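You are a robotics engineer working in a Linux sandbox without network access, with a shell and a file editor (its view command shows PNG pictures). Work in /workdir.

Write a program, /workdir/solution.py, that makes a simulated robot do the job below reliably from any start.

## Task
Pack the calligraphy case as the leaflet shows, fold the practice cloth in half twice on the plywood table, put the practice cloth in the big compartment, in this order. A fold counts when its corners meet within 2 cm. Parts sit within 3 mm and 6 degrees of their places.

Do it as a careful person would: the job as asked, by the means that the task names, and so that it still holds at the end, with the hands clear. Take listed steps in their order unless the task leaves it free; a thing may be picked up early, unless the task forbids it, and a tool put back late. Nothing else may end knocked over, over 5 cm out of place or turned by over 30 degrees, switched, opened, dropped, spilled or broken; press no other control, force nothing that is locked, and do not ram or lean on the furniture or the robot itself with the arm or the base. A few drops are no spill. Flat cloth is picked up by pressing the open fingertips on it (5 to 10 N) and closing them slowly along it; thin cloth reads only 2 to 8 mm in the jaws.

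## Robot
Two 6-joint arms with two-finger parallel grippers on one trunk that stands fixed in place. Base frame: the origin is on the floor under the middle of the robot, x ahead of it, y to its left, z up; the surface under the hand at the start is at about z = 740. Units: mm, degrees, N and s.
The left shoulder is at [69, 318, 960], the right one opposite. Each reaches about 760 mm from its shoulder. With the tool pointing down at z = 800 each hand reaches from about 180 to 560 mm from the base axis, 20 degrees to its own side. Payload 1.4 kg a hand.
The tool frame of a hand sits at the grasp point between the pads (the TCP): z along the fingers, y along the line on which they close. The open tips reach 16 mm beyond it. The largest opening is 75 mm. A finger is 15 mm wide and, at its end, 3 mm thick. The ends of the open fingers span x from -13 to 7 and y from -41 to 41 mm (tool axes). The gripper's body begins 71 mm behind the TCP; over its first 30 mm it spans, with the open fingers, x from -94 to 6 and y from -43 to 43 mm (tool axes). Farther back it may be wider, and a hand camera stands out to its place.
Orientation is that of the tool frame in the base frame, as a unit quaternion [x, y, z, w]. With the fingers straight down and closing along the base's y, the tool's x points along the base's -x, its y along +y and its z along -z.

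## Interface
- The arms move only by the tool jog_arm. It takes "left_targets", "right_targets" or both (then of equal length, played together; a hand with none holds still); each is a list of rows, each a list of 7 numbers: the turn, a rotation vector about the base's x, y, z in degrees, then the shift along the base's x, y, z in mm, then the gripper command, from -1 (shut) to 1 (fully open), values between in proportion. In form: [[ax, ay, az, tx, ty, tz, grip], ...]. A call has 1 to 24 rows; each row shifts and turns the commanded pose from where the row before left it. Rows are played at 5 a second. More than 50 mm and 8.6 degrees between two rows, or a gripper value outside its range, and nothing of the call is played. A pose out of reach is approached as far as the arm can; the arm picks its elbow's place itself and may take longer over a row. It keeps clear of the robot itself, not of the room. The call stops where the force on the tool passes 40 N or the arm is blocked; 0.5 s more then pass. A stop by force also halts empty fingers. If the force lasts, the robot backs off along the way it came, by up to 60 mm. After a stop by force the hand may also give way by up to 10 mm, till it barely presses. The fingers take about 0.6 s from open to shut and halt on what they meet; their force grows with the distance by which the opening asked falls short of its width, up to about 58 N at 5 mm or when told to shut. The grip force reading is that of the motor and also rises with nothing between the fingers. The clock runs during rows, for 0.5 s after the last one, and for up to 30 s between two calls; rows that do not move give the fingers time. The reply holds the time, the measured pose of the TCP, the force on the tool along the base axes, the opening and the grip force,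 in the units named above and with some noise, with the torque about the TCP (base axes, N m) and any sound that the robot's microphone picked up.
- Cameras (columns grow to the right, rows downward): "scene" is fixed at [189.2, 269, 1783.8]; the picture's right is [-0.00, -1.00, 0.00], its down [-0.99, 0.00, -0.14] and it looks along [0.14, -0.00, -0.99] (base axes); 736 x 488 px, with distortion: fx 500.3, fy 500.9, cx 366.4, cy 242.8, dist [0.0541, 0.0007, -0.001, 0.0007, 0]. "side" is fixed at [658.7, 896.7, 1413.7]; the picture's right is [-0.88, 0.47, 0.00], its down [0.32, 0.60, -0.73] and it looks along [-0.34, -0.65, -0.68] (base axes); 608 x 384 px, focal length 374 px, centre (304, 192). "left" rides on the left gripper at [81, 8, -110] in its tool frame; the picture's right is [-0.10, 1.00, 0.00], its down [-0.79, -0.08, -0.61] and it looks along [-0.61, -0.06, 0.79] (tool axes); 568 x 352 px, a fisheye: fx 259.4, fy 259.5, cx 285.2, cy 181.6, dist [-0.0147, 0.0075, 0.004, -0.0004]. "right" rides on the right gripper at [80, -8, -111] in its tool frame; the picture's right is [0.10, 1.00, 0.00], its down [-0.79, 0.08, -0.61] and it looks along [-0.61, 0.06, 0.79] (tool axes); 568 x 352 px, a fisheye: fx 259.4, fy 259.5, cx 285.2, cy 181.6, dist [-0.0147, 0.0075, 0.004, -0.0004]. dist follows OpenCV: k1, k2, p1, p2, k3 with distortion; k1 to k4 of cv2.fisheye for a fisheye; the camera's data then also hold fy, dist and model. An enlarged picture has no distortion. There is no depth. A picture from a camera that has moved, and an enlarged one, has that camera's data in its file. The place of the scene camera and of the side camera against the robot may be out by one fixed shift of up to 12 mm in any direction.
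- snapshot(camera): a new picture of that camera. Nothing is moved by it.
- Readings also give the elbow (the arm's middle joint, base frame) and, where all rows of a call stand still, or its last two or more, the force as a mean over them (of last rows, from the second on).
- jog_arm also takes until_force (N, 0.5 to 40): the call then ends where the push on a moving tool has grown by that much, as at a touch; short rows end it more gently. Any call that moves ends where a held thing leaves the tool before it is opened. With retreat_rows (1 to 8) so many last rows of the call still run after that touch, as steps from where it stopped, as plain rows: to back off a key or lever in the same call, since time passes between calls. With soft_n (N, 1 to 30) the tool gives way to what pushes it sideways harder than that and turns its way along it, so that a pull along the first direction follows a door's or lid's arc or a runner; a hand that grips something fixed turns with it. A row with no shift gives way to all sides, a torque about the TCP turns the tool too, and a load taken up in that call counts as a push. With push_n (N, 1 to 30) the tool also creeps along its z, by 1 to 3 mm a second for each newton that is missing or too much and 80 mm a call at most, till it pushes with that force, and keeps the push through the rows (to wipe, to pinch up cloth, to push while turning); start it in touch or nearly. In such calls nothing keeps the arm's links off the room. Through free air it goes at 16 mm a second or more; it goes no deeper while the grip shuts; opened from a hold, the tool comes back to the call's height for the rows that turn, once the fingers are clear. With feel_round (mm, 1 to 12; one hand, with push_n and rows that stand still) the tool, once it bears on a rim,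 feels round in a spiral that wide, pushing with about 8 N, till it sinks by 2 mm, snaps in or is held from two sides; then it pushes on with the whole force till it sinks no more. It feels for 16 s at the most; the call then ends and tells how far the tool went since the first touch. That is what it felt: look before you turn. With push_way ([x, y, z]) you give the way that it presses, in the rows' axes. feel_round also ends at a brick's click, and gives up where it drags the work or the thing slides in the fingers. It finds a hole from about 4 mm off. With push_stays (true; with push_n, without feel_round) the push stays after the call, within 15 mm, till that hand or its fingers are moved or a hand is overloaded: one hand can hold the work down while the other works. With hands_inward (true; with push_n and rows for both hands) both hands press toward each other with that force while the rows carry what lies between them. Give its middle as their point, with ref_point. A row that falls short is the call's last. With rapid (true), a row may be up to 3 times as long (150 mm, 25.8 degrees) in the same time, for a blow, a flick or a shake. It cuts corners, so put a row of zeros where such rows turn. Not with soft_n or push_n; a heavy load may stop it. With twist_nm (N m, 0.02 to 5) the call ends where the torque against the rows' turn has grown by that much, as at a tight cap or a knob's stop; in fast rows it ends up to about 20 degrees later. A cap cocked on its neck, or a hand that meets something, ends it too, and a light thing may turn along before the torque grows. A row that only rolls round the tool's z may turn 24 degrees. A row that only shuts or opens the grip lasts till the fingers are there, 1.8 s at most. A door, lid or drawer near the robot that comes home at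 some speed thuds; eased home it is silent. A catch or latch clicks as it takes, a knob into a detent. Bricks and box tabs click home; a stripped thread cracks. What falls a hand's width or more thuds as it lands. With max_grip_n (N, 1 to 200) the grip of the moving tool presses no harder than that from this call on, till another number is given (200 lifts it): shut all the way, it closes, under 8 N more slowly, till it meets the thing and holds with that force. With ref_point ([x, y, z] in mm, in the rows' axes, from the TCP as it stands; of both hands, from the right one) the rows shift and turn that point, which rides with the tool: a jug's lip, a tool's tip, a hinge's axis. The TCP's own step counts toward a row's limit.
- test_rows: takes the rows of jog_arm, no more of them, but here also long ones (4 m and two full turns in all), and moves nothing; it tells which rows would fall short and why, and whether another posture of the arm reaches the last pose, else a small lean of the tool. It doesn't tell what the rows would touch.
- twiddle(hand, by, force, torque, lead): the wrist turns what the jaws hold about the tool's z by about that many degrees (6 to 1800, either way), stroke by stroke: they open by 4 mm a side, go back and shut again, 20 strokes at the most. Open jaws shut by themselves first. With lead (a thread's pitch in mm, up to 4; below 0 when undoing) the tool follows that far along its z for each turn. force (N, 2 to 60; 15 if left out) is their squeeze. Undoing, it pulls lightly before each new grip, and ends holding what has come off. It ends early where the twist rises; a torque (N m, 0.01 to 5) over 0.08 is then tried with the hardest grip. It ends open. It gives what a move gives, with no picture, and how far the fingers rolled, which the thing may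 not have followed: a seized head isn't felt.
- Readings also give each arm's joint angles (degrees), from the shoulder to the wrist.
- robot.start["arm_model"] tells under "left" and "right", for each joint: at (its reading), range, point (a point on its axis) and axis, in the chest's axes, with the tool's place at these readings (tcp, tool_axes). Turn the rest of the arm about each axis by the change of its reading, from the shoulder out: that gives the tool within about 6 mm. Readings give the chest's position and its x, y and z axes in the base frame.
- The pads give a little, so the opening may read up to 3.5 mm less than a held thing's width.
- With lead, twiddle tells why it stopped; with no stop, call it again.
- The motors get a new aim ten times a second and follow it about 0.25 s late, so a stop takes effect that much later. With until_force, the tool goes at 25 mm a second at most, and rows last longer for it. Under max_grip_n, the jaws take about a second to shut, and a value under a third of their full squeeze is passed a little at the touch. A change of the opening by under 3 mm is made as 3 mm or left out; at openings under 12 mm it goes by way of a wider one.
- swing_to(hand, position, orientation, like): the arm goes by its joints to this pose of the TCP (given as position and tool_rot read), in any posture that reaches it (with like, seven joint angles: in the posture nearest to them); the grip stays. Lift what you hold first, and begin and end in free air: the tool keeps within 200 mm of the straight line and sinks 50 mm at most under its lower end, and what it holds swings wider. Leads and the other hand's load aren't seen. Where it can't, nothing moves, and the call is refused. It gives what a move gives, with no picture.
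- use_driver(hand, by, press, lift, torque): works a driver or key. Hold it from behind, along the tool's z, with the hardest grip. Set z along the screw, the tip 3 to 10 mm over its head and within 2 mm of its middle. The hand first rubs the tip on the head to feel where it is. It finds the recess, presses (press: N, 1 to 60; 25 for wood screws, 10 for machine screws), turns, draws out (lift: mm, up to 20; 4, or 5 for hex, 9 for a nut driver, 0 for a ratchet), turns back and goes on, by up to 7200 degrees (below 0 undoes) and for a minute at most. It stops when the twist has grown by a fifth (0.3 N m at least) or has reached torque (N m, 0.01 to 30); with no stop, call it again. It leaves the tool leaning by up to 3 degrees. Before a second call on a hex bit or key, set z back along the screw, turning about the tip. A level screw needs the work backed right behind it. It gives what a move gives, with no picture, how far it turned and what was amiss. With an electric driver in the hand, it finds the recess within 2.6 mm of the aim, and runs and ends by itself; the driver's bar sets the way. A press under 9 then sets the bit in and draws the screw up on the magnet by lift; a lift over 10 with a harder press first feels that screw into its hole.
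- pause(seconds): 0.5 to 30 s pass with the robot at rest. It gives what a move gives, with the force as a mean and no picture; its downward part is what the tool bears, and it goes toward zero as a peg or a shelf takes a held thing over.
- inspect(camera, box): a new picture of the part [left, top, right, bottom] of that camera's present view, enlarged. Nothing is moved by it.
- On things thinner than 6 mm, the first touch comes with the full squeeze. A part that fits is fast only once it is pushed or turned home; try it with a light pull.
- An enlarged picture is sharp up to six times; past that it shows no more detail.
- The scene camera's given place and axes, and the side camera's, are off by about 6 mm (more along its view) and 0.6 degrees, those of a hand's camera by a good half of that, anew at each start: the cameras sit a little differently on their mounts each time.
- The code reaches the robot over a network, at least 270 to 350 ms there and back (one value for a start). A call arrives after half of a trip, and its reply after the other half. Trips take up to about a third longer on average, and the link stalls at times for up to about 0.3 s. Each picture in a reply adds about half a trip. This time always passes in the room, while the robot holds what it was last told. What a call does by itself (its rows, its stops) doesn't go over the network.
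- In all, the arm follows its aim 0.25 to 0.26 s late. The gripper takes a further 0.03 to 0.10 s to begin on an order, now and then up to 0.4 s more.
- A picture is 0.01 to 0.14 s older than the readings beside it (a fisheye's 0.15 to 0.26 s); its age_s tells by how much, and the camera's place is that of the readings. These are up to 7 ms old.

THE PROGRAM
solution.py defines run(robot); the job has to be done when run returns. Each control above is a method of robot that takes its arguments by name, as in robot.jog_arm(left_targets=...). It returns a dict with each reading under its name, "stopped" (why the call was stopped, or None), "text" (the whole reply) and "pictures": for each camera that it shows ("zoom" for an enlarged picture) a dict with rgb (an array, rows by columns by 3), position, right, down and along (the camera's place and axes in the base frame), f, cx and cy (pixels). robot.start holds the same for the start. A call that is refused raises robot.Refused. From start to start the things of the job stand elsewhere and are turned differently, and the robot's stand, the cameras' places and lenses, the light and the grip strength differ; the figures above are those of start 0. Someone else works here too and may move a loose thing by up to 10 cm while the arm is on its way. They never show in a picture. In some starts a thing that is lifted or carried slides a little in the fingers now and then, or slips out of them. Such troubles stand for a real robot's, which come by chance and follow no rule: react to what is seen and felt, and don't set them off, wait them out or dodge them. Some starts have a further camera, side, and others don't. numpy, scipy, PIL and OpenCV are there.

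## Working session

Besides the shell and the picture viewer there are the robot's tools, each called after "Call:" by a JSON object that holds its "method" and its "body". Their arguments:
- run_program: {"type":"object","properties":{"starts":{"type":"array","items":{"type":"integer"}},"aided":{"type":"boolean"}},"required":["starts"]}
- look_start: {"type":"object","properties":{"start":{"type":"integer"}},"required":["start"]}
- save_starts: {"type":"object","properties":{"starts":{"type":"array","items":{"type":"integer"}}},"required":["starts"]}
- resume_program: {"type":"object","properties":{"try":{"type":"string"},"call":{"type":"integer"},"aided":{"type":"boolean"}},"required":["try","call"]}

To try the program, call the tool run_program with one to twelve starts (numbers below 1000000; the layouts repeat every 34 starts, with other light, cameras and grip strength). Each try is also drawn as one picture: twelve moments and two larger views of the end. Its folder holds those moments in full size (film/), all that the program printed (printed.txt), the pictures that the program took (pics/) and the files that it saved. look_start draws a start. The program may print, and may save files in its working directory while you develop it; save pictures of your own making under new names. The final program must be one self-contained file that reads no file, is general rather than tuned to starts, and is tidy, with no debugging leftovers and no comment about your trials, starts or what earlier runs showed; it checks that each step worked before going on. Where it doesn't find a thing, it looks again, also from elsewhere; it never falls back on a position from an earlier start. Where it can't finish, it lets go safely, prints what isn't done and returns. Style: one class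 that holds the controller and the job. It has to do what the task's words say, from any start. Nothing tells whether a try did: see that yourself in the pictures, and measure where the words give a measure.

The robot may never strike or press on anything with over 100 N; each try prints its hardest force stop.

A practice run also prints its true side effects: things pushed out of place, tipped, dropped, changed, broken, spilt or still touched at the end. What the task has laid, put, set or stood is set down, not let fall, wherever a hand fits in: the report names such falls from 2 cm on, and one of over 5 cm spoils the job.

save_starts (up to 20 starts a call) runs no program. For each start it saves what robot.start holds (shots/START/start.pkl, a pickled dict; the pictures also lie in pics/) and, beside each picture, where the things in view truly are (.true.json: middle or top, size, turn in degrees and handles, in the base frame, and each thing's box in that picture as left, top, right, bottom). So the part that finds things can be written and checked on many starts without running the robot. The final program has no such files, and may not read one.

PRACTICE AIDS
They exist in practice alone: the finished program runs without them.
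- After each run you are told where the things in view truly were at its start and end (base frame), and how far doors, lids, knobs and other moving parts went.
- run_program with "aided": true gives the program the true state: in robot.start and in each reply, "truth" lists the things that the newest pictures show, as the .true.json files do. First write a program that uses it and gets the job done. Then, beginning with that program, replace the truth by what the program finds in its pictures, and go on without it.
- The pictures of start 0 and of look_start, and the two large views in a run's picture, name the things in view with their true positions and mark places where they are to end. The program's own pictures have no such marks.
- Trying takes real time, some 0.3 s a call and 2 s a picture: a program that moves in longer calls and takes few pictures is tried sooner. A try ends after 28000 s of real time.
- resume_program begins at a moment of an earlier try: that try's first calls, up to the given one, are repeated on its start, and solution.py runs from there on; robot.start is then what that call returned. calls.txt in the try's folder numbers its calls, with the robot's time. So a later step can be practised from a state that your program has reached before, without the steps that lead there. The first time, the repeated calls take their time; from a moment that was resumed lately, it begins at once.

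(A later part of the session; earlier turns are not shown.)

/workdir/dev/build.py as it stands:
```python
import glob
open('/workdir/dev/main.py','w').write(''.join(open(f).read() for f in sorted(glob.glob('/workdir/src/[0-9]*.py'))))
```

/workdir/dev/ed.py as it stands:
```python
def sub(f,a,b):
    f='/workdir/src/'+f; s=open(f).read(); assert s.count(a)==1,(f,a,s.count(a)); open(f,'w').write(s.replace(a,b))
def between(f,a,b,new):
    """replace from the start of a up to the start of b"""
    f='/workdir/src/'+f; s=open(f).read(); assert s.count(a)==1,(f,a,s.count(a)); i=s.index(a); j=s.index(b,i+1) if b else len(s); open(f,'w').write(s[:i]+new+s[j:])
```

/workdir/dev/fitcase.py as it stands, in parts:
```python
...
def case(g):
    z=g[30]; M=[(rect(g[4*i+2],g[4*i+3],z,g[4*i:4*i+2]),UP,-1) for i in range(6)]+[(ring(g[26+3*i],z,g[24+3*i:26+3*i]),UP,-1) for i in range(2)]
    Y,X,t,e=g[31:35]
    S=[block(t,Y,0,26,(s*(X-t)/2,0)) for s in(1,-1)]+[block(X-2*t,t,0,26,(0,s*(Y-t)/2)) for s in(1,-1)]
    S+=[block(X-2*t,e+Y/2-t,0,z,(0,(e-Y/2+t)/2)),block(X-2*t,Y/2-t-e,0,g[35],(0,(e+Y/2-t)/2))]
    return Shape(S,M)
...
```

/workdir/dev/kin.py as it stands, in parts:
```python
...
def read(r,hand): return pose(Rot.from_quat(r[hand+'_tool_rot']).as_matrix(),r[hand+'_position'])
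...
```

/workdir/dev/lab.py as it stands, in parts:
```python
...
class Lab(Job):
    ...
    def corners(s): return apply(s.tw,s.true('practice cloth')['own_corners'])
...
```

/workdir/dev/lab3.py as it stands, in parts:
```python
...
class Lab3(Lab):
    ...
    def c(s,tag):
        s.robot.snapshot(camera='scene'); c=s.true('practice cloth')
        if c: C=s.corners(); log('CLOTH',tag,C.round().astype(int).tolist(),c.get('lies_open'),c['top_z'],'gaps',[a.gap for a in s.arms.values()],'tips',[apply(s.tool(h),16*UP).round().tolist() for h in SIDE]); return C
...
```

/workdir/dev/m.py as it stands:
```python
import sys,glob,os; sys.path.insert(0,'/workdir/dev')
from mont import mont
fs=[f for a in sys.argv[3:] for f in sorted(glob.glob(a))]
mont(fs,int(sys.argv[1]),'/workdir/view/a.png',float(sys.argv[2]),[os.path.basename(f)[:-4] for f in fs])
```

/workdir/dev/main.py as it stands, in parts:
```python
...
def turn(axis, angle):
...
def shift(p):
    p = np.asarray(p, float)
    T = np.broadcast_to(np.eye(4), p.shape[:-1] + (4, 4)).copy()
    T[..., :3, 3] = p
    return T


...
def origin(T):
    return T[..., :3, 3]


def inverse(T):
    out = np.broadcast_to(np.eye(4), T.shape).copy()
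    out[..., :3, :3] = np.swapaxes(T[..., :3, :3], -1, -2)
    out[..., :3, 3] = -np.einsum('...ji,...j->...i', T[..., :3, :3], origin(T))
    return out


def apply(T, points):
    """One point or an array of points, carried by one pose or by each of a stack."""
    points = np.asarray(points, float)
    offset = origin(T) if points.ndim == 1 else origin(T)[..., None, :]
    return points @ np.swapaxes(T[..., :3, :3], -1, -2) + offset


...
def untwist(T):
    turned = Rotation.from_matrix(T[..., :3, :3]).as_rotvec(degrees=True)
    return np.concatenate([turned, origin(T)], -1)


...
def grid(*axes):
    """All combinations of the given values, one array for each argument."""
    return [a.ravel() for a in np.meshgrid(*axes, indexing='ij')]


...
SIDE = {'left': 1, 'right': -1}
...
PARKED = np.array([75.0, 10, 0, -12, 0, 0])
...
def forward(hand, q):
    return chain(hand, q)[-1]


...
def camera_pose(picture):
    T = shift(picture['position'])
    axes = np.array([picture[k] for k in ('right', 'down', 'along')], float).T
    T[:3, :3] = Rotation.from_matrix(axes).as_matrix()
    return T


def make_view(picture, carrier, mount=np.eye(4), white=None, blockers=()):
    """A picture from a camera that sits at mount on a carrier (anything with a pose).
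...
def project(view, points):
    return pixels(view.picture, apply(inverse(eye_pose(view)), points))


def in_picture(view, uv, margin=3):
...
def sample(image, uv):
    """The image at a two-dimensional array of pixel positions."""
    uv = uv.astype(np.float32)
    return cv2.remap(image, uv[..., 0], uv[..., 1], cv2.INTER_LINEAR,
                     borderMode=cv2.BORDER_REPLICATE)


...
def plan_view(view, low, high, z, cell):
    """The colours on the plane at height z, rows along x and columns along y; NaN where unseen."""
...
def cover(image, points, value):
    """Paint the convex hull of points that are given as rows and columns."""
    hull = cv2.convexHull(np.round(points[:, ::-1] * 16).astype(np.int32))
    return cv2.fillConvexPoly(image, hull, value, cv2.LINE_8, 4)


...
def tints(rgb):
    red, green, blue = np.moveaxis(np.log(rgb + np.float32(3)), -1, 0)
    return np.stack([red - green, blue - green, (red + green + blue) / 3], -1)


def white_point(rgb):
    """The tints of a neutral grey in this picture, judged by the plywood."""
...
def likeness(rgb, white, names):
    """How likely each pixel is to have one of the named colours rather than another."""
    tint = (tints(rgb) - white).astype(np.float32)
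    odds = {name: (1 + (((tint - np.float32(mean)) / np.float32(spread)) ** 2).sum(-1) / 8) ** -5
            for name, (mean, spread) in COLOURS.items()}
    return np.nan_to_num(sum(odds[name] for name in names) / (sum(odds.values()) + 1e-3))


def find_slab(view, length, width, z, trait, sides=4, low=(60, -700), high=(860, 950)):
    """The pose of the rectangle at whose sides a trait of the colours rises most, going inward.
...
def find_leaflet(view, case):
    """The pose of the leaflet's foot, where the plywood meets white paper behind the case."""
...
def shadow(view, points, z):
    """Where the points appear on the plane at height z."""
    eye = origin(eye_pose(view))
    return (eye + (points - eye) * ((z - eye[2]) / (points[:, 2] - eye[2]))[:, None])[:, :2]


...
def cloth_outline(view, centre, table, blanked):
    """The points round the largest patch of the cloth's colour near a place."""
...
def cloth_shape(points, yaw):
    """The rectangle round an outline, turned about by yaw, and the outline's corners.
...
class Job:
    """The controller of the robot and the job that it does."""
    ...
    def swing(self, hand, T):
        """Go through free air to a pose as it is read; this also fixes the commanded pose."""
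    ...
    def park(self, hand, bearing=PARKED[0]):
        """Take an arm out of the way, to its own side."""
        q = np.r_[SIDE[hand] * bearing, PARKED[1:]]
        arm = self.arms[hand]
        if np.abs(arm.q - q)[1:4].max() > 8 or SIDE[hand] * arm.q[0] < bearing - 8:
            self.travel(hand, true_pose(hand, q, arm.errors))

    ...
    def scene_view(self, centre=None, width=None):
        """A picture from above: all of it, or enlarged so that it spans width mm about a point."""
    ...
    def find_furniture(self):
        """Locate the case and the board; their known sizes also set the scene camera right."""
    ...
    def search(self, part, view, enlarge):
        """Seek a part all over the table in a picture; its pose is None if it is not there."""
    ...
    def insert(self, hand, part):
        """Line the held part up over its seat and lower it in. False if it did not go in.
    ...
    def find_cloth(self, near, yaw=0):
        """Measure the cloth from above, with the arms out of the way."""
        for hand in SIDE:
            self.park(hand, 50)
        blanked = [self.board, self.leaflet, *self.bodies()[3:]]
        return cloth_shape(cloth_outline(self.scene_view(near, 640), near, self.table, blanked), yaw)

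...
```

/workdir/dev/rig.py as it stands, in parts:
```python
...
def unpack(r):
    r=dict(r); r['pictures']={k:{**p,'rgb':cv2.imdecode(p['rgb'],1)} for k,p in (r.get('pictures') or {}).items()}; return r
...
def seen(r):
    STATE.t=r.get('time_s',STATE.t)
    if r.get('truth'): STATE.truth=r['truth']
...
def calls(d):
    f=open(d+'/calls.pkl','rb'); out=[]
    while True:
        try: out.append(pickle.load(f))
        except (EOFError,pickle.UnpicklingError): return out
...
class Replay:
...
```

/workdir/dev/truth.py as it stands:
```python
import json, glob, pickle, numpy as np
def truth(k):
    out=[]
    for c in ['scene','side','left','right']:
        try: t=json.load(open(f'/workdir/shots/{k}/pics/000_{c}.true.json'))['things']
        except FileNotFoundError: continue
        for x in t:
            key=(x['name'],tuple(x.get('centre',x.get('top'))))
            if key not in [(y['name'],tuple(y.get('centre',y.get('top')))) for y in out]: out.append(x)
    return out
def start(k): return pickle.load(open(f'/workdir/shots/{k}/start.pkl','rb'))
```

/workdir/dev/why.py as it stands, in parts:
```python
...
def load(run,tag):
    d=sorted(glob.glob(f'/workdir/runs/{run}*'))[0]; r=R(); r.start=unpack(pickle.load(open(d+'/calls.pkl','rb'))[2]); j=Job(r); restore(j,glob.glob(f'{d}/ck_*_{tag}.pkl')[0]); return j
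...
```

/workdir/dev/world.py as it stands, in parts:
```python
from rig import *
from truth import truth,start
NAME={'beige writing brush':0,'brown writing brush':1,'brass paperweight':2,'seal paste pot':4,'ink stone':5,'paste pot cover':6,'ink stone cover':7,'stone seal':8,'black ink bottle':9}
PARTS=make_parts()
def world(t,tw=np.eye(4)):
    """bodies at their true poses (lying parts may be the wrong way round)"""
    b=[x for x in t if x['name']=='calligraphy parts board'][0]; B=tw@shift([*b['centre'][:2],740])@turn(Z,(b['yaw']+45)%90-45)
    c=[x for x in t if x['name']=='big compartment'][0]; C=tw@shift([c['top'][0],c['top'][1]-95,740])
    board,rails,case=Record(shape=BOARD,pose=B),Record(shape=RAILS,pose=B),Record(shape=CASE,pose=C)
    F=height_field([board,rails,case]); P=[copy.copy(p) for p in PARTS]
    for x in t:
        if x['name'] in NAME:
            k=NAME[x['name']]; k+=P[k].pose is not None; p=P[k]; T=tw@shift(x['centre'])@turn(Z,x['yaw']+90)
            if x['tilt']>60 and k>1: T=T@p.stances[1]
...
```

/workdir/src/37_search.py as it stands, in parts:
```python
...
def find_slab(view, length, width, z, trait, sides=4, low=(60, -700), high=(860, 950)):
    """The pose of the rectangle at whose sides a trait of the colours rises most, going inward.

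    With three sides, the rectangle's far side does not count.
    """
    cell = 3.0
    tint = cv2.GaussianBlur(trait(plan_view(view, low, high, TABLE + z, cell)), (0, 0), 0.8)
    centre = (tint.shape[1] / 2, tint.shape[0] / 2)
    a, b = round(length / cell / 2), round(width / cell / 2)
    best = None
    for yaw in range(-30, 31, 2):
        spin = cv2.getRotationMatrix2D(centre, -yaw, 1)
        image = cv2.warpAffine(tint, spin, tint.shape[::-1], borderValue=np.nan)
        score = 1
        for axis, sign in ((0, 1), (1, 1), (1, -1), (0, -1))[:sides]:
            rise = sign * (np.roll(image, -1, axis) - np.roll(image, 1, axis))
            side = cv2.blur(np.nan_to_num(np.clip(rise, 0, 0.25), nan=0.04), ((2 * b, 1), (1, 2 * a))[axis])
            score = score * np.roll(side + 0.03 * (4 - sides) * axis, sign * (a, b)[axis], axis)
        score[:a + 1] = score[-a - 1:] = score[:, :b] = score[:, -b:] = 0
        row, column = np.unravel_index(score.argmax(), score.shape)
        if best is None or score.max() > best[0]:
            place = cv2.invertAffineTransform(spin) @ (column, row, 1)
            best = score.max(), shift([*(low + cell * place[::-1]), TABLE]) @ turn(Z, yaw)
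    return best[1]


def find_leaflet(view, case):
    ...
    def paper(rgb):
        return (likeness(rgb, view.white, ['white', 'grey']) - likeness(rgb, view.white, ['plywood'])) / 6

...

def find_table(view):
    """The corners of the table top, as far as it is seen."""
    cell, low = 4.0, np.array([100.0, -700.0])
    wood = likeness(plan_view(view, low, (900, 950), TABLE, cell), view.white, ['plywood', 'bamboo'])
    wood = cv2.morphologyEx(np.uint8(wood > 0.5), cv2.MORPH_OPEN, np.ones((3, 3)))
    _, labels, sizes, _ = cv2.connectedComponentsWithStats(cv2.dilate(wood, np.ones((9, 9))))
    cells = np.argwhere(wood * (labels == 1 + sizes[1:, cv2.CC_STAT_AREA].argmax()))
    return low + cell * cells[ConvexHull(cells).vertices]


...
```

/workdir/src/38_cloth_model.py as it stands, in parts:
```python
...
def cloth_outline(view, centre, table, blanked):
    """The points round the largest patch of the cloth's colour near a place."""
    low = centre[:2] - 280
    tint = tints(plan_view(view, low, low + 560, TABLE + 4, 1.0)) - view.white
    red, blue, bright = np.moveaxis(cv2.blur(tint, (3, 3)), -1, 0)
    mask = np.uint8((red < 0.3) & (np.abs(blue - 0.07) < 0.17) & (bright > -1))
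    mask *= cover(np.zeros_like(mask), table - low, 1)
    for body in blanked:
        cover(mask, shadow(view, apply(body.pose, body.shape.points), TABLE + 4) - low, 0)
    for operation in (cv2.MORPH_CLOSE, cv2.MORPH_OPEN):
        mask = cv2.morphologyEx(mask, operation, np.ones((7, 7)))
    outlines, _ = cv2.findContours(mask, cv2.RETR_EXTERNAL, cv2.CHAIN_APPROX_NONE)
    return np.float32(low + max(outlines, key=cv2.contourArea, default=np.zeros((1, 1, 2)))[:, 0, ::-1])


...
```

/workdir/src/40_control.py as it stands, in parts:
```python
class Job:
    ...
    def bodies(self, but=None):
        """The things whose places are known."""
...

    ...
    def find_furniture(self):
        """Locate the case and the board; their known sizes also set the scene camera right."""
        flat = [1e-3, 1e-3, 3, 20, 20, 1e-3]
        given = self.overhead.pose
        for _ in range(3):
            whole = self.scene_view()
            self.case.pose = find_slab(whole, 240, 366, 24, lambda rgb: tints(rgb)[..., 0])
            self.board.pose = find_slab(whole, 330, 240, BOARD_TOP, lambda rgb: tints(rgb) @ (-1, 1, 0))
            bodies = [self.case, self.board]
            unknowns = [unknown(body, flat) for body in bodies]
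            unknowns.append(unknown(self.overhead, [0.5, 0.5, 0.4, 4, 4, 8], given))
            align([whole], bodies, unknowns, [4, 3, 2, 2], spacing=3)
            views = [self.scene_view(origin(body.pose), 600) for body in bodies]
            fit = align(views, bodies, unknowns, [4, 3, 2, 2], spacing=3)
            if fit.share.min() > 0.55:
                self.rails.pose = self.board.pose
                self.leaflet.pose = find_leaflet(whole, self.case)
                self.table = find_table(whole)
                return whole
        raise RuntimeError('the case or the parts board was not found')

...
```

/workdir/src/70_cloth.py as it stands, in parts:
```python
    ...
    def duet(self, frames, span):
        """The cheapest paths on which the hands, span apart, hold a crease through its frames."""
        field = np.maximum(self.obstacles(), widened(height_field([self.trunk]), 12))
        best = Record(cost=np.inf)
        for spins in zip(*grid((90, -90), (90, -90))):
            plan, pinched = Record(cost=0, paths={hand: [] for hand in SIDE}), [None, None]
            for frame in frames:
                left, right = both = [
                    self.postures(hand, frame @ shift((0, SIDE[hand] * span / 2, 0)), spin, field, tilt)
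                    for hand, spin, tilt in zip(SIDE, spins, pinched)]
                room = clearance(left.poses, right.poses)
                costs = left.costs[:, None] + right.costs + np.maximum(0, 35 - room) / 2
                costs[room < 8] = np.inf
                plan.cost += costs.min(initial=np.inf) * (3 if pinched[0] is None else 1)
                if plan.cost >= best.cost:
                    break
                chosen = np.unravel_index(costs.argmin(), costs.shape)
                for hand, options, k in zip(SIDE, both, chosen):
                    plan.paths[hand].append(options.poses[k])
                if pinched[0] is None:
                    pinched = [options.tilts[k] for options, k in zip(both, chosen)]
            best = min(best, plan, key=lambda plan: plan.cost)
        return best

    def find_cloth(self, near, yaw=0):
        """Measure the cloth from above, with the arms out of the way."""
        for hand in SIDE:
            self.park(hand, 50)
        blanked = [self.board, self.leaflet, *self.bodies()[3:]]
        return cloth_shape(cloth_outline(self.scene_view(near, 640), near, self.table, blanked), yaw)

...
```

```bash
cd /workdir; python - <<'E'
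import sys; sys.path.insert(0,'dev')
from ed import *
sub('37_search.py','''def find_table(view):
    """The corners of the table top, as far as it is seen."""''','''def find_table(view, things):
    """The corners of the table top on which these things stand, as far as it is seen."""''')
sub('37_search.py','''np.ones((3, 3)))
    _, labels''','''np.ones((3, 3)))
    cover(wood, (np.vstack([apply(t.pose, t.shape.points)[:, :2] for t in things]) - low) / cell, 1)
    _, labels''')
sub('40_control.py','find_table(whole)','find_table(whole, bodies)')
sub('70_cloth.py','''        blanked = [self.board, self.leaflet, *self.bodies()[3:]]
''','''        inside = near[1] < apply(self.case.pose, (0, 188, 0))[1]
        blanked = [self.leaflet, *self.bodies(self.case if inside else None)]
''')
E
python dev/build.py; for s in 41 77; do grep -E 'CLOTH (shut|hang|down|free|half)|SEEN|RESULT|PLAN|STOP|rub dt|span' runs/022_start$s/log.txt | cut -c1-235; done;  python dev/m.py 4 0.62 'runs/022_start41/x*_f[12].png' 'runs/022_start41/x*hang.png' 'runs/022_start77/x*_f[12].png' 'runs/022_start77/x*hang.png'
```

```text
[ 38    54] SEEN flat frame [370. 331. 741.] 0.0 size [350. 161.] area 0.552 [[201.0, 250.0], [195.0, 411.0], [542.0, 250.0], [519.0, 405.0]]
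[ 49    82] CLOTH shut [[227, 422, 741], [216, 162, 741], [534, 135, 744], [513, 406, 741]] 0.87 762.0 gaps [6.6, 1.9] tips [[363.0, 395.0, 745.0], [375.0, 265.0, 746.0]]
[ 49    82] rub dt 9.3
[ 52    86] PLAN f1 134 {'left': [(92, 14), (89, 17), (50, 22), (16, 20), (12, 17)], 'right': [(92, 40), (108, 43), (53, 45), (1, 43), (3, 35)]}
[ 55    89] CLOTH half [[270, 435, 751], [244, 171, 741], [484, 144, 742], [465, 415, 741]] 0.65 843.0 gaps [1.9, 1.9] tips [[366.0, 392.0, 830.0], [370.0, 267.0, 824.0]]
[ 62   105] CLOTH hang [[445, 374, 786], [229, 292, 751], [276, 268, 757], [421, 338, 781]] 0.15 942.0 gaps [1.9, 1.9] tips [[402.0, 351.0, 923.0], [287.0, 316.0, 929.0]]
[ 66   115] CLOTH down [[485, 295, 741], [217, 301, 745], [267, 241, 741], [448, 298, 741]] 0.45 771.0 gaps [1.9, 1.9] tips [[449.0, 177.0, 751.0], [331.0, 146.0, 758.0]]
[ 69   121] CLOTH free [[484, 299, 741], [216, 301, 746], [267, 240, 741], [447, 301, 741]] 0.51 767.0 gaps [30.0, 30.0] tips [[491.0, 185.0, 838.0], [294.0, 134.0, 835.0]]
[ 73   132] SEEN f1 frame [348. 259. 741.] 0.0 size [272.  83.] area 0.227 [[214.0, 217.0], [216.0, 300.0], [474.0, 217.0], [484.0, 298.0]]
[ 74   132] RESULT f1 [array([-37.,   2.]), array([ 51., -61.])]
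[ 74   132] span 48.042506867036224 w 82.04250686703624
[ 84   160] CLOTH shut [[451, 311, 741], [242, 306, 746], [270, 246, 741], [418, 308, 741]] 0.43 767.0 gaps [5.5, 8.5] tips [[352.0, 284.0, 746.0], [350.0, 233.0, 746.0]]
[ 84   160] rub dt 9.2
[ 87   164] PLAN f2 203 {'left': [(89, 34), (89, 39), (90, 39), (90, 39)], 'right': [(89, 45), (89, 45), (90, 45), (90, 45)]}
[ 90   166] CLOTH half [[417, 316, 741], [266, 320, 752], [280, 257, 741], [384, 310, 742]] 0.37 830.0 gaps [5.0, 8.2] tips [[350.0, 284.0, 816.0], [350.0, 235.0, 808.0]]
[ 95   173] CLOTH hang [[425, 248, 771], [377, 265, 786], [387, 269, 741], [420, 269, 806]] 0.16 903.0 gaps [5.0, 8.2] tips [[409.0, 238.0, 891.0], [411.0, 190.0, 895.0]]
[ 99   180] CLOTH down [[373, 252, 757], [329, 278, 741], [376, 274, 741], [329, 272, 743]] 0.22 791.0 gaps [3.1, 6.9] tips [[259.0, 237.0, 755.0], [264.0, 192.0, 755.0]]
[102   186] CLOTH free [[374, 252, 757], [330, 279, 741], [376, 274, 741], [332, 272, 743]] 0.24 791.0 gaps [30.1, 29.8] tips [[249.0, 279.0, 833.0], [272.0, 152.0, 835.0]]
[105   196] SEEN f2 frame [309. 231. 741.] 0.0 size [150.  90.] area 0.111 [[236.0, 186.0], [237.0, 240.0], [376.0, 186.0], [384.0, 267.0]]
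[106   196] RESULT f2 spread 53 [[20.0, -17.0], [-23.0, 10.0], [23.0, 5.0], [-21.0, 3.0]]
[ 37    52] SEEN flat frame [364. 101. 741.] 0.0 size [349. 222.] area 0.77 [[194.0, -10.0], [190.0, 212.0], [529.0, -10.0], [531.0, 205.0]]
[ 47    83] CLOTH shut [[230, 218, 741], [222, -55, 741], [498, -62, 741], [490, 209, 741]] 0.81 768.0 gaps [5.4, 2.9] tips [[360.0, 197.0, 745.0], [365.0, 3.0, 743.0]]
[ 47    83] rub dt 12.7
[ 50    86] PLAN f1 40 {'left': [(90, 14), (90, 14), (51, 14), (15, 19), (13, 20)], 'right': [(90, 10), (90, 14), (52, 14), (11, 22), (13, 20)]}
[ 53    89] CLOTH half [[277, 216, 741], [275, -57, 741], [452, -63, 741], [438, 210, 741]] 0.52 841.0 gaps [3.2, 2.9] tips [[361.0, 195.0, 830.0], [367.0, 4.0, 826.0]]
[ 59   102] CLOTH hang [[459, 175, 786], [199, 113, 773], [209, 107, 774], [443, 157, 783]] 0.1 936.0 gaps [2.9, 2.9] tips [[432.0, 161.0, 923.0], [253.0, 109.0, 921.0]]
[ 63   113] CLOTH down [[483, 113, 741], [215, 59, 741], [211, 43, 741], [477, 93, 741]] 0.44 772.0 gaps [2.9, 2.9] tips [[488.0, -19.0, 760.0], [302.0, -63.0, 751.0]]
[ 66   118] CLOTH free [[483, 113, 741], [215, 60, 741], [211, 44, 741], [477, 93, 741]] 0.51 760.0 gaps [29.9, 29.5] tips [[531.0, -8.0, 833.0], [262.0, -78.0, 830.0]]
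[ 69   128] SEEN f1 frame [355.  18. 741.] 8.3 size [280. 149.] area 0.344 [[226.0, -37.0], [215.0, 59.0], [503.0, -34.0], [482.0, 110.0]]
[ 70   128] RESULT f1 [array([ -9., -19.]), array([ -6., -15.])]
[ 70   128] span 86.87092802815464 w 120.87092802815462
[ 79   153] STOP jog_arm time_s: 152.7 | left_position: [352.9, 79.0, 753.0] | left_tool_rot: [0.602, 0.721, -0.239, 0.247] | left_contact_force: [-0.7, -0.4, 1.1] | left_ft_torque: [0.09, -0.01, 0.04] | left_finger_gap: 10.8 | left_gr
[ 81   156] CLOTH shut [[464, 106, 741], [255, 77, 741], [238, 53, 741], [461, 89, 741]] 0.42 769.0 gaps [2.9, 2.5] tips [[353.0, 72.0, 745.0], [374.0, -17.0, 745.0]]
[ 81   156] rub dt 7.5
[ 84   159] PLAN f2 135 {'left': [(-79, 40), (-79, 40), (-90, 40)], 'right': [(100, 40), (100, 40), (90, 40)]}
[ 87   162] CLOTH half [[432, 94, 741], [311, 94, 755], [280, 76, 741], [430, 76, 741]] 0.28 836.0 gaps [2.9, 2.2] tips [[356.0, 69.0, 816.0], [370.0, -15.0, 815.0]]
[ 92   169] CLOTH hang [[425, 60, 770], [371, 74, 816], [384, 73, 777], [423, 49, 773]] 0.13 910.0 gaps [2.9, 2.2] tips [[409.0, 57.0, 893.0], [409.0, -26.0, 890.0]]
[ 96   176] CLOTH down [[383, 60, 741], [292, 57, 741], [369, 64, 741], [373, 41, 742]] 0.21 778.0 gaps [2.9, 2.2] tips [[264.0, 55.0, 754.0], [263.0, -26.0, 754.0]]
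[ 99   182] CLOTH free [[389, 63, 741], [292, 58, 741], [370, 65, 741], [376, 42, 742]] 0.24 783.0 gaps [29.5, 30.2] tips [[265.0, 99.0, 835.0], [261.0, -70.0, 831.0]]
[102   194] SEEN f2 frame [305.   2. 741.] -4.6 size [157. 133.] area 0.186 [[249.0, -60.0], [243.0, 67.0], [365.0, -60.0], [388.0, 61.0]]
[103   194] RESULT f2 spread 97 [[32.0, 6.0], [-65.0, 2.0], [13.0, 8.0], [19.0, -15.0]]
```

View /workdir/view/a.png

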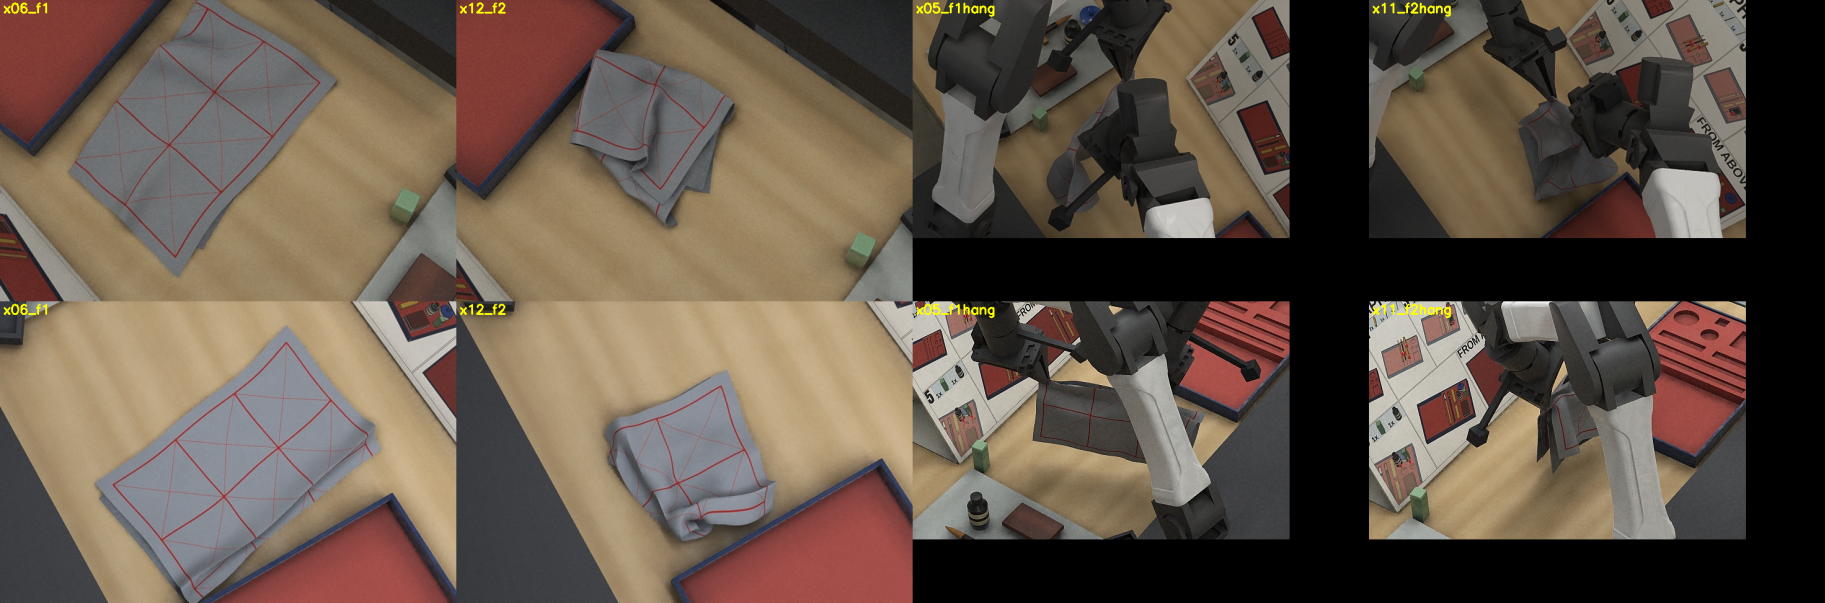

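```bash
cd /workdir; python - <<'E'
import sys; sys.path.insert(0,'dev')
from ed import *
sub('70_cloth.py','costs[room < 8] = np.inf','costs[~(room > 8)] = np.inf')
E
python dev/build.py; cat > dev/t47.py <<'E'
from lab3 import *
import glob
for d in sorted(glob.glob('/workdir/runs/022_*')):
    j=Job(Replay(d))
    for hand in SIDE: j.swing(hand, forward(hand, PARKED * [SIDE[hand], 1, 1, 1, 1, 1]))
    v=j.find_furniture(); c=cloth_shape(cloth_outline(v,origin(j.case.pose)+(16,359,0),j.table,[j.leaflet,*j.bodies()]),0)
    print(d[-4:],j.table.min(0),j.table.max(0),c.size,c.corners[...,:2].reshape(4,2).round().tolist())
E
cd dev; python t47.py
```

```text
[  5     4] case [   0.      0.     -0.36  460.06 -186.66  740.  ] board [ -0.    -0.    -0.28 478.57 479.15 740.  ] [0.97 0.86] cam [ 0.   -0.29  0.04  0.49  0.06  3.59]
t126 [ 260. -444.] [896. 764.] [357.39 316.93] [[301.0, 48.0], [324.0, 358.0], [641.0, 36.0], [646.0, 305.0]]
[  5     5] case [   0.      0.      0.71  354.06 -284.7   740.  ] board [ -0.    -0.     0.68 360.25 380.85 740.  ] [0.98 0.64] cam [-0.12  0.19 -0.03 -0.43  0.1   4.76]
t154 [ 144. -544.] [764. 668.] [551.79 364.12] [[193.0, -55.0], [194.0, 216.0], [623.0, -206.0], [593.0, 172.0]]
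[  5     4] case [   0.     -0.      0.14  404.96 -185.08  740.  ] board [ -0.     0.     0.18 418.58 480.83 740.  ] [0.98 0.85] cam [-0.06  0.16 -0.06 -0.33 -0.12 -0.31]
art2 [ 200. -444.] [896. 768.] [351.89 279.61] [[244.0, 46.0], [248.0, 317.0], [583.0, 38.0], [588.0, 307.0]]
[  5     4] case [   0.     -0.      0.04  405.24 -129.84  740.  ] board [  0.     0.     0.11 419.95 535.62 740.  ] [0.98 0.88] cam [-0.11  0.15 -0.01 -0.22  0.16  8.18]
t200 [ 204. -388.] [896. 820.] [351.78 279.58] [[245.0, 102.0], [249.0, 372.0], [584.0, 93.0], [588.0, 363.0]]
[  5     4] case [  0.     0.     0.28 354.22 -89.64 740.  ] board [ -0.    -0.     0.26 365.42 576.01 740.  ] [0.97 0.86] cam [ 0.01  0.21 -0.05 -0.42  0.04  0.55]
rt41 [ 152. -348.] [896. 860.] [352.95 278.66] [[197.0, 141.0], [198.0, 411.0], [522.0, 134.0], [537.0, 403.0]]
[  5     5] case [   0.     -0.      0.19  348.99 -289.55  740.  ] board [  0.     0.     0.17 362.02 376.54 740.  ] [0.95 0.86] cam [ 0.19 -0.03  0.03  0.09  0.91 10.45]
rt77 [ 144. -548.] [896. 664.] [351.96 279.67] [[188.0, -58.0], [192.0, 212.0], [527.0, -67.0], [531.0, 203.0]]
```

```bash
cd /workdir/dev; cat > t47.py <<'E'
from lab3 import *
ims=[]
for d in ['022_start154','022_start41']:
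    j=Job(Replay('/workdir/runs/'+d))
    for hand in SIDE: j.swing(hand, forward(hand, PARKED * [SIDE[hand], 1, 1, 1, 1, 1]))
    v=j.find_furniture(); c0=origin(j.case.pose)+(16,359,0); o=cloth_outline(v,c0,j.table,[j.leaflet,*j.bodies()]); low=c0[:2]-(280,450)
    im=np.nan_to_num(plan_view(v,low,low+(700,750),744,1.)).clip(0,255).astype(np.uint8)[...,::-1].copy()
    cv2.polylines(im,[np.int32(o-low)[:,::-1]],1,(0,255,0)); h=cv2.convexHull(np.int32(shadow(v,apply(j.leaflet.pose,LEAFLET.points),744)-low)[:,::-1].copy()); cv2.polylines(im,[h],1,(255,0,0)); ims.append(cv2.resize(im[::-1,::-1],None,fx=.7,fy=.7,interpolation=cv2.INTER_AREA))
cv2.imwrite('/workdir/view/a.png',np.hstack(ims))
E
python t47.py >/dev/null
```

```text
(no output)
```

View /workdir/view/a.png

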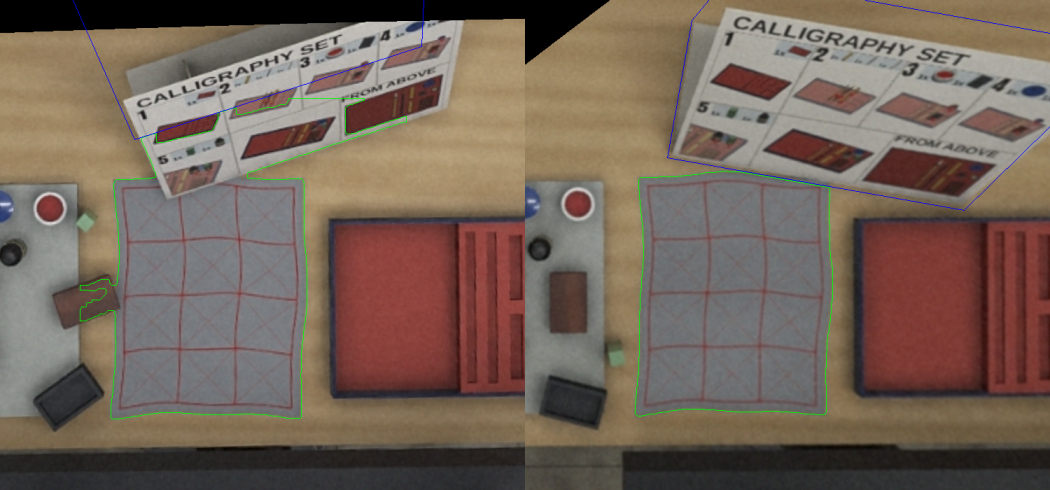

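```bash
cd /workdir/dev; cat > t48.py <<'E'
from world import *
import glob,re
def views():
    for k in range(34): yield f's{k}',start(k)['pictures']['scene'],k
    for d in sorted(glob.glob('/workdir/runs/0[12]*')):
        try:
            f=open(d+'/calls.pkl','rb')
            for i in range(6):
                n,kw,r=pickle.load(f)
                if n=='snapshot' and kw['camera']=='scene': yield d[14:],unpack(r)['pictures']['scene'],int(re.search(r'start(\d+)',d).group(1))%34; break
        except Exception as e: pass
def alt(view,case,w):
    def paper(rgb): return (w*likeness(rgb, view.white, ['white', 'grey']) - likeness(rgb, view.white, ['plywood'])) / 4
    x, y = origin(case.pose)[:2]
    return find_slab(view, 30, 420, 5, paper, 3, (x + 135, y - 300), (x + 380, y + 900))@shift((-15,0,0))
bad={0:[],1:[],2:[]};n=0
for name,p,k in views():
    t=truth(k); L=[x for x in t if 'leaflet' in x['name']]
    v=make_view(p,Record(pose=camera_pose(p)),white=white_point(p['rgb'])); W=world(t); R=[find_leaflet(v,W.case),alt(v,W.case,0),alt(v,W.case,0.2)]
    if L: T=shift([*L[0]['centre'][:2],740])@turn(Z,L[0]['yaw']+90)@shift((-92,0,0))
    else: T=R[0]
    n+=1
    for i,r in enumerate(R):
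        e=untwist(inverse(T)@r)
        if abs(e[2])>4 or abs(e[3])>16 or abs(e[4])>25: bad[i].append((name,bool(L),*e[2:5].round().astype(int).tolist()))
print(n); [print(i,b) for i,b in bad.items()]
E
python t48.py | cut -c1-700
```

```text
75
0 [('s11', True, 0, -19, 24), ('s18', True, 5, -4, -17), ('s20', True, 11, -9, -15), ('022_start154', True, 1, 98, 17)]
1 [('s7', True, 0, -18, -1), ('s11', True, 0, -22, 24), ('s18', True, 13, -95, 195), ('s20', True, 9, -13, -13), ('s31', False, -30, -181, -242), ('016_start31', False, -18, -144, -263), ('018_start31', False, -18, -144, -263), ('022_start154', True, -1, -2, 77)]
2 [('s7', True, 0, -18, 2), ('s11', True, 0, -22, 24), ('s20', True, 9, -10, -12), ('016_start31', False, 2, -71, 173), ('018_start31', False, 2, -71, 173), ('022_start154', True, -1, -2, 77)]
```

```bash
cd /workdir/dev; cat > t49.py <<'E'
exec(open('t48.py').read().split('def alt')[0])
out=[]
for name,p,k in views():
    t=truth(k); L=[x for x in t if 'leaflet' in x['name']]
    if not L: continue
    v=make_view(p,Record(pose=camera_pose(p)),white=white_point(p['rgb'])); T=shift([*L[0]['centre'][:2],740])@turn(Z,L[0]['yaw']+90)@shift((-92,0,0))
    a,b=grid(np.linspace(.05,.6,20),np.linspace(-190,190,60)); uv=project(v,apply(T,np.c_[a*185,b,a*265])); uv=uv[in_picture(v,uv)]
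    x=tints(sample(p['rgb'],uv[None])[0])-v.white; x=x[(x[:,2]>np.percentile(x[:,2],70))]; out.append(np.median(x,0))
out=np.array(out); print(len(out),out.mean(0),out.std(0),out.min(0),out.max(0))
def alt(view,case,w):
    def paper(rgb):
        red,blue,bright=np.moveaxis(tints(rgb)-view.white,-1,0)
        return np.exp(-((red-.03)/.1)**2-((blue+.015)/w)**2)*(bright>-.6)/3
    x, y = origin(case.pose)[:2]
    return find_slab(view, 30, 420, 5, paper, 3, (x + 135, y - 300), (x + 380, y + 900))@shift((-15,0,0))
bad={0:[],1:[]}
for name,p,k in views():
    t=truth(k); L=[x for x in t if 'leaflet' in x['name']]
    v=make_view(p,Record(pose=camera_pose(p)),white=white_point(p['rgb'])); W=world(t); R=[alt(v,W.case,.06),alt(v,W.case,.09)]
    T=shift([*L[0]['centre'][:2],740])@turn(Z,L[0]['yaw']+90)@shift((-92,0,0)) if L else find_leaflet(v,W.case)
    for i,r in enumerate(R):
        e=untwist(inverse(T)@r)
        if abs(e[2])>4 or abs(e[3])>16 or abs(e[4])>25: bad[i].append((name,bool(L),*e[2:5].round().astype(int).tolist()))
[print(i,b) for i,b in bad.items()]
E
python t49.py | cut -c1-700
```

```text
16 [0.03 0.01 0.31] [0.01 0.01 0.04] [ 0.02 -0.02  0.21] [0.04 0.02 0.41]
0 [('s0', False, -10, 122, 138), ('s11', True, 0, -19, 24), ('s18', True, 5, 102, 10), ('s28', True, 2, 92, 16), ('s31', False, -16, 146, 150), ('011_start0', False, -12, 126, 137), ('015_start0', False, -12, 126, 137), ('016_start0', False, -10, 122, 138), ('016_start31', False, -16, 146, 150), ('018_start0', False, -12, 126, 137), ('018_start31', False, -16, 146, 150), ('020_start76', False, -8, 249, 660), ('022_start154', True, 1, 98, 17)]
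1 [('s0', False, -10, 122, 138), ('s11', True, 0, -19, 24), ('s18', True, 5, 99, 10), ('s26', False, 2, 80, 16), ('s28', True, 2, 92, 16), ('s31', False, -16, 146, 150), ('011_start0', False, -10, 122, 138), ('015_start0', False, -10, 122, 138), ('016_start0', False, -10, 122, 138), ('016_start31', False, -16, 146, 150), ('018_start0', False, -10, 122, 138), ('018_start31', False, -16, 146, 150), ('020_start76', False, 18, -93, 587), ('022_start154', True, 1, 98, 17)]
```

```bash
cd /workdir/dev; cat > t49.py <<'E'
exec(open('t48.py').read().split('def alt')[0])
def alt(view,case,w,names,d):
    def paper(rgb): return (w*likeness(rgb, view.white, names) - likeness(rgb, view.white, ['plywood'])) / d
    x, y = origin(case.pose)[:2]
    return find_slab(view, 30, 420, 5, paper, 3, (x + 135, y - 300), (x + 380, y + 900))@shift((-15,0,0))
V=[(.5,['white','grey'],5),(.5,['white'],5),(1,['white'],6)]
bad={i:[] for i in range(len(V))}
for name,p,k in views():
    t=truth(k); L=[x for x in t if 'leaflet' in x['name']]
    v=make_view(p,Record(pose=camera_pose(p)),white=white_point(p['rgb'])); W=world(t); R=[alt(v,W.case,*a) for a in V]
    T=shift([*L[0]['centre'][:2],740])@turn(Z,L[0]['yaw']+90)@shift((-92,0,0)) if L else find_leaflet(v,W.case)
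    for i,r in enumerate(R):
        e=untwist(inverse(T)@r)
        if abs(e[2])>4 or abs(e[3])>16 or abs(e[4])>25: bad[i].append((name,bool(L),*e[2:5].round().astype(int).tolist()))
[print(i,b) for i,b in bad.items()]
E
python t49.py | cut -c1-600
```

```text
0 [('s11', True, 0, -22, 24), ('s20', True, 11, -9, -15), ('016_start31', False, 2, -71, 173), ('018_start31', False, 2, -71, 173), ('022_start154', True, 1, 98, 17)]
1 [('s11', True, 0, -22, 24), ('022_start154', True, 1, 98, 17)]
2 [('s11', True, 0, -22, 24), ('s18', True, 5, 102, 10), ('022_start154', True, 1, 98, 17)]
```

```bash
cd /workdir/dev; python - <<'E'
from ed import *
sub('37_search.py',"side + 0.03 * (4 - sides) * axis","side + 0.1 * (4 - sides) * axis")
E
python build.py; sed -i "s/^V=.*/V=[(.5,['white'],5),(.3,['white'],4.5)]/" t49.py; python t49.py | cut -c1-600
```

```text
0 [('s11', True, 0, -22, 24)]
1 [('s11', True, 0, -22, 21)]
```

```bash
cd /workdir/dev; python - <<'E'
from ed import *
sub('37_search.py',"(likeness(rgb, view.white, ['white', 'grey']) - likeness(rgb, view.white, ['plywood'])) / 6","likeness(rgb, view.white, ['white']) / 10 - likeness(rgb, view.white, ['plywood']) / 5")
E
python build.py; cat >> lab3.py <<'E'
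    def setup(s):
        Lab.setup(s)
        from world import world
        for p,q in zip(s.parts,world(s.robot.start['truth'],s.tw).parts): p.pose=q.pose
E
sed -i 's/Lab.setup(s)/Lab.setup(s)/' lab3.py; python -c "
from lab3 import *
j=Lab3(Replay('/workdir/runs/022_start126')); STATE.job=j; STATE.f=open('/dev/null','w'); j.setup(); c=j.find_cloth(origin(j.case.pose)+(16,359,0)); print(c.size,c.corners[...,:2].round().tolist(),j.corners().round())"
```

```text
[352. 186.] [[[301.0, 46.0], [313.0, 219.0]], [[642.0, 35.0], [651.0, 219.0]]] [[305. 318. 741.]
 [301.  45. 741.]
 [643.  34. 741.]
 [648. 307. 741.]]
```

```bash
cd /workdir/dev; python -c "
from lab3 import *
j=Lab3(Replay('/workdir/runs/022_start126')); STATE.job=j; STATE.f=open('/dev/null','w'); j.setup(); c0=origin(j.case.pose)+(16,359,0)
for h in SIDE: j.park(h,50)
v=j.scene_view(c0,640); o=cloth_outline(v,c0,j.table,[j.leaflet,*j.bodies()]); low=c0[:2]-280
im=np.nan_to_num(plan_view(v,low,low+560,744,1.)).clip(0,255).astype(np.uint8)[...,::-1].copy()
cv2.polylines(im,[np.int32(o-low)[:,::-1]],1,(0,255,0)); cv2.imwrite('/workdir/view/a.png',im[::-1,::-1]); print(j.arms['left'].q,j.arms['right'].q,[origin(p.pose).round() for p in j.bodies()])"
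```

```text
[50.51  9.93  2.11 -8.94  1.23 -0.78] [-50.29  10.03  -0.2  -14.09  -2.04   0.42] [array([ 460., -187.,  740.]), array([479., 479., 740.]), array([479., 479., 740.]), array([480., 531., 764.]), array([479., 491., 764.]), array([608., 590., 758.]), array([513., 620., 755.]), array([628., 360., 760.]), array([346., 369., 760.]), array([614., 469., 764.]), array([474., 408., 758.]), array([558., 359., 777.]), array([341., 627., 773.])]
```

View /workdir/view/a.png

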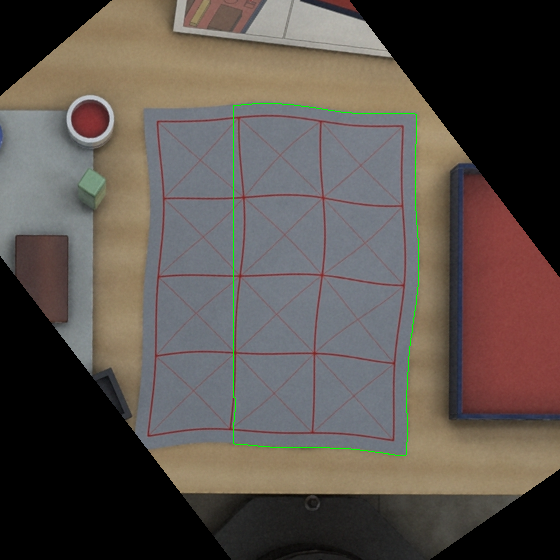

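```bash
cd /workdir/dev; python - <<'E'
from ed import *
sub('38_cloth_model.py',"cv2.blur(tint, (3, 3))","cv2.GaussianBlur(tint, (3, 3), 0)")
sub('70_cloth.py',"self.scene_view(near, 640)","self.scene_view(near, 800)")
E
python build.py; python -c "
from lab3 import *
for d in ('126','154'):
  j=Lab3(Replay('/workdir/runs/022_start'+d)); STATE.job=j; STATE.f=open('/dev/null','w'); j.setup(); j.scene_view=lambda c,w:Job.scene_view(j,c,640); c=j.find_cloth(origin(j.case.pose)+(16,359,0)); print(c.size,c.corners[...,:2].round().tolist(),j.corners()[:,:2].round().tolist())"
```

```text
[349.24 279.37] [[[301.0, 46.0], [311.0, 306.0]], [[642.0, 35.0], [647.0, 307.0]]] [[305.0, 318.0], [301.0, 45.0], [643.0, 34.0], [648.0, 307.0]]
[344.34 280.23] [[[192.0, -56.0], [191.0, 216.0]], [[532.0, -60.0], [533.0, 211.0]]] [[190.0, 217.0], [191.0, -57.0], [534.0, -59.0], [533.0, 213.0]]
```

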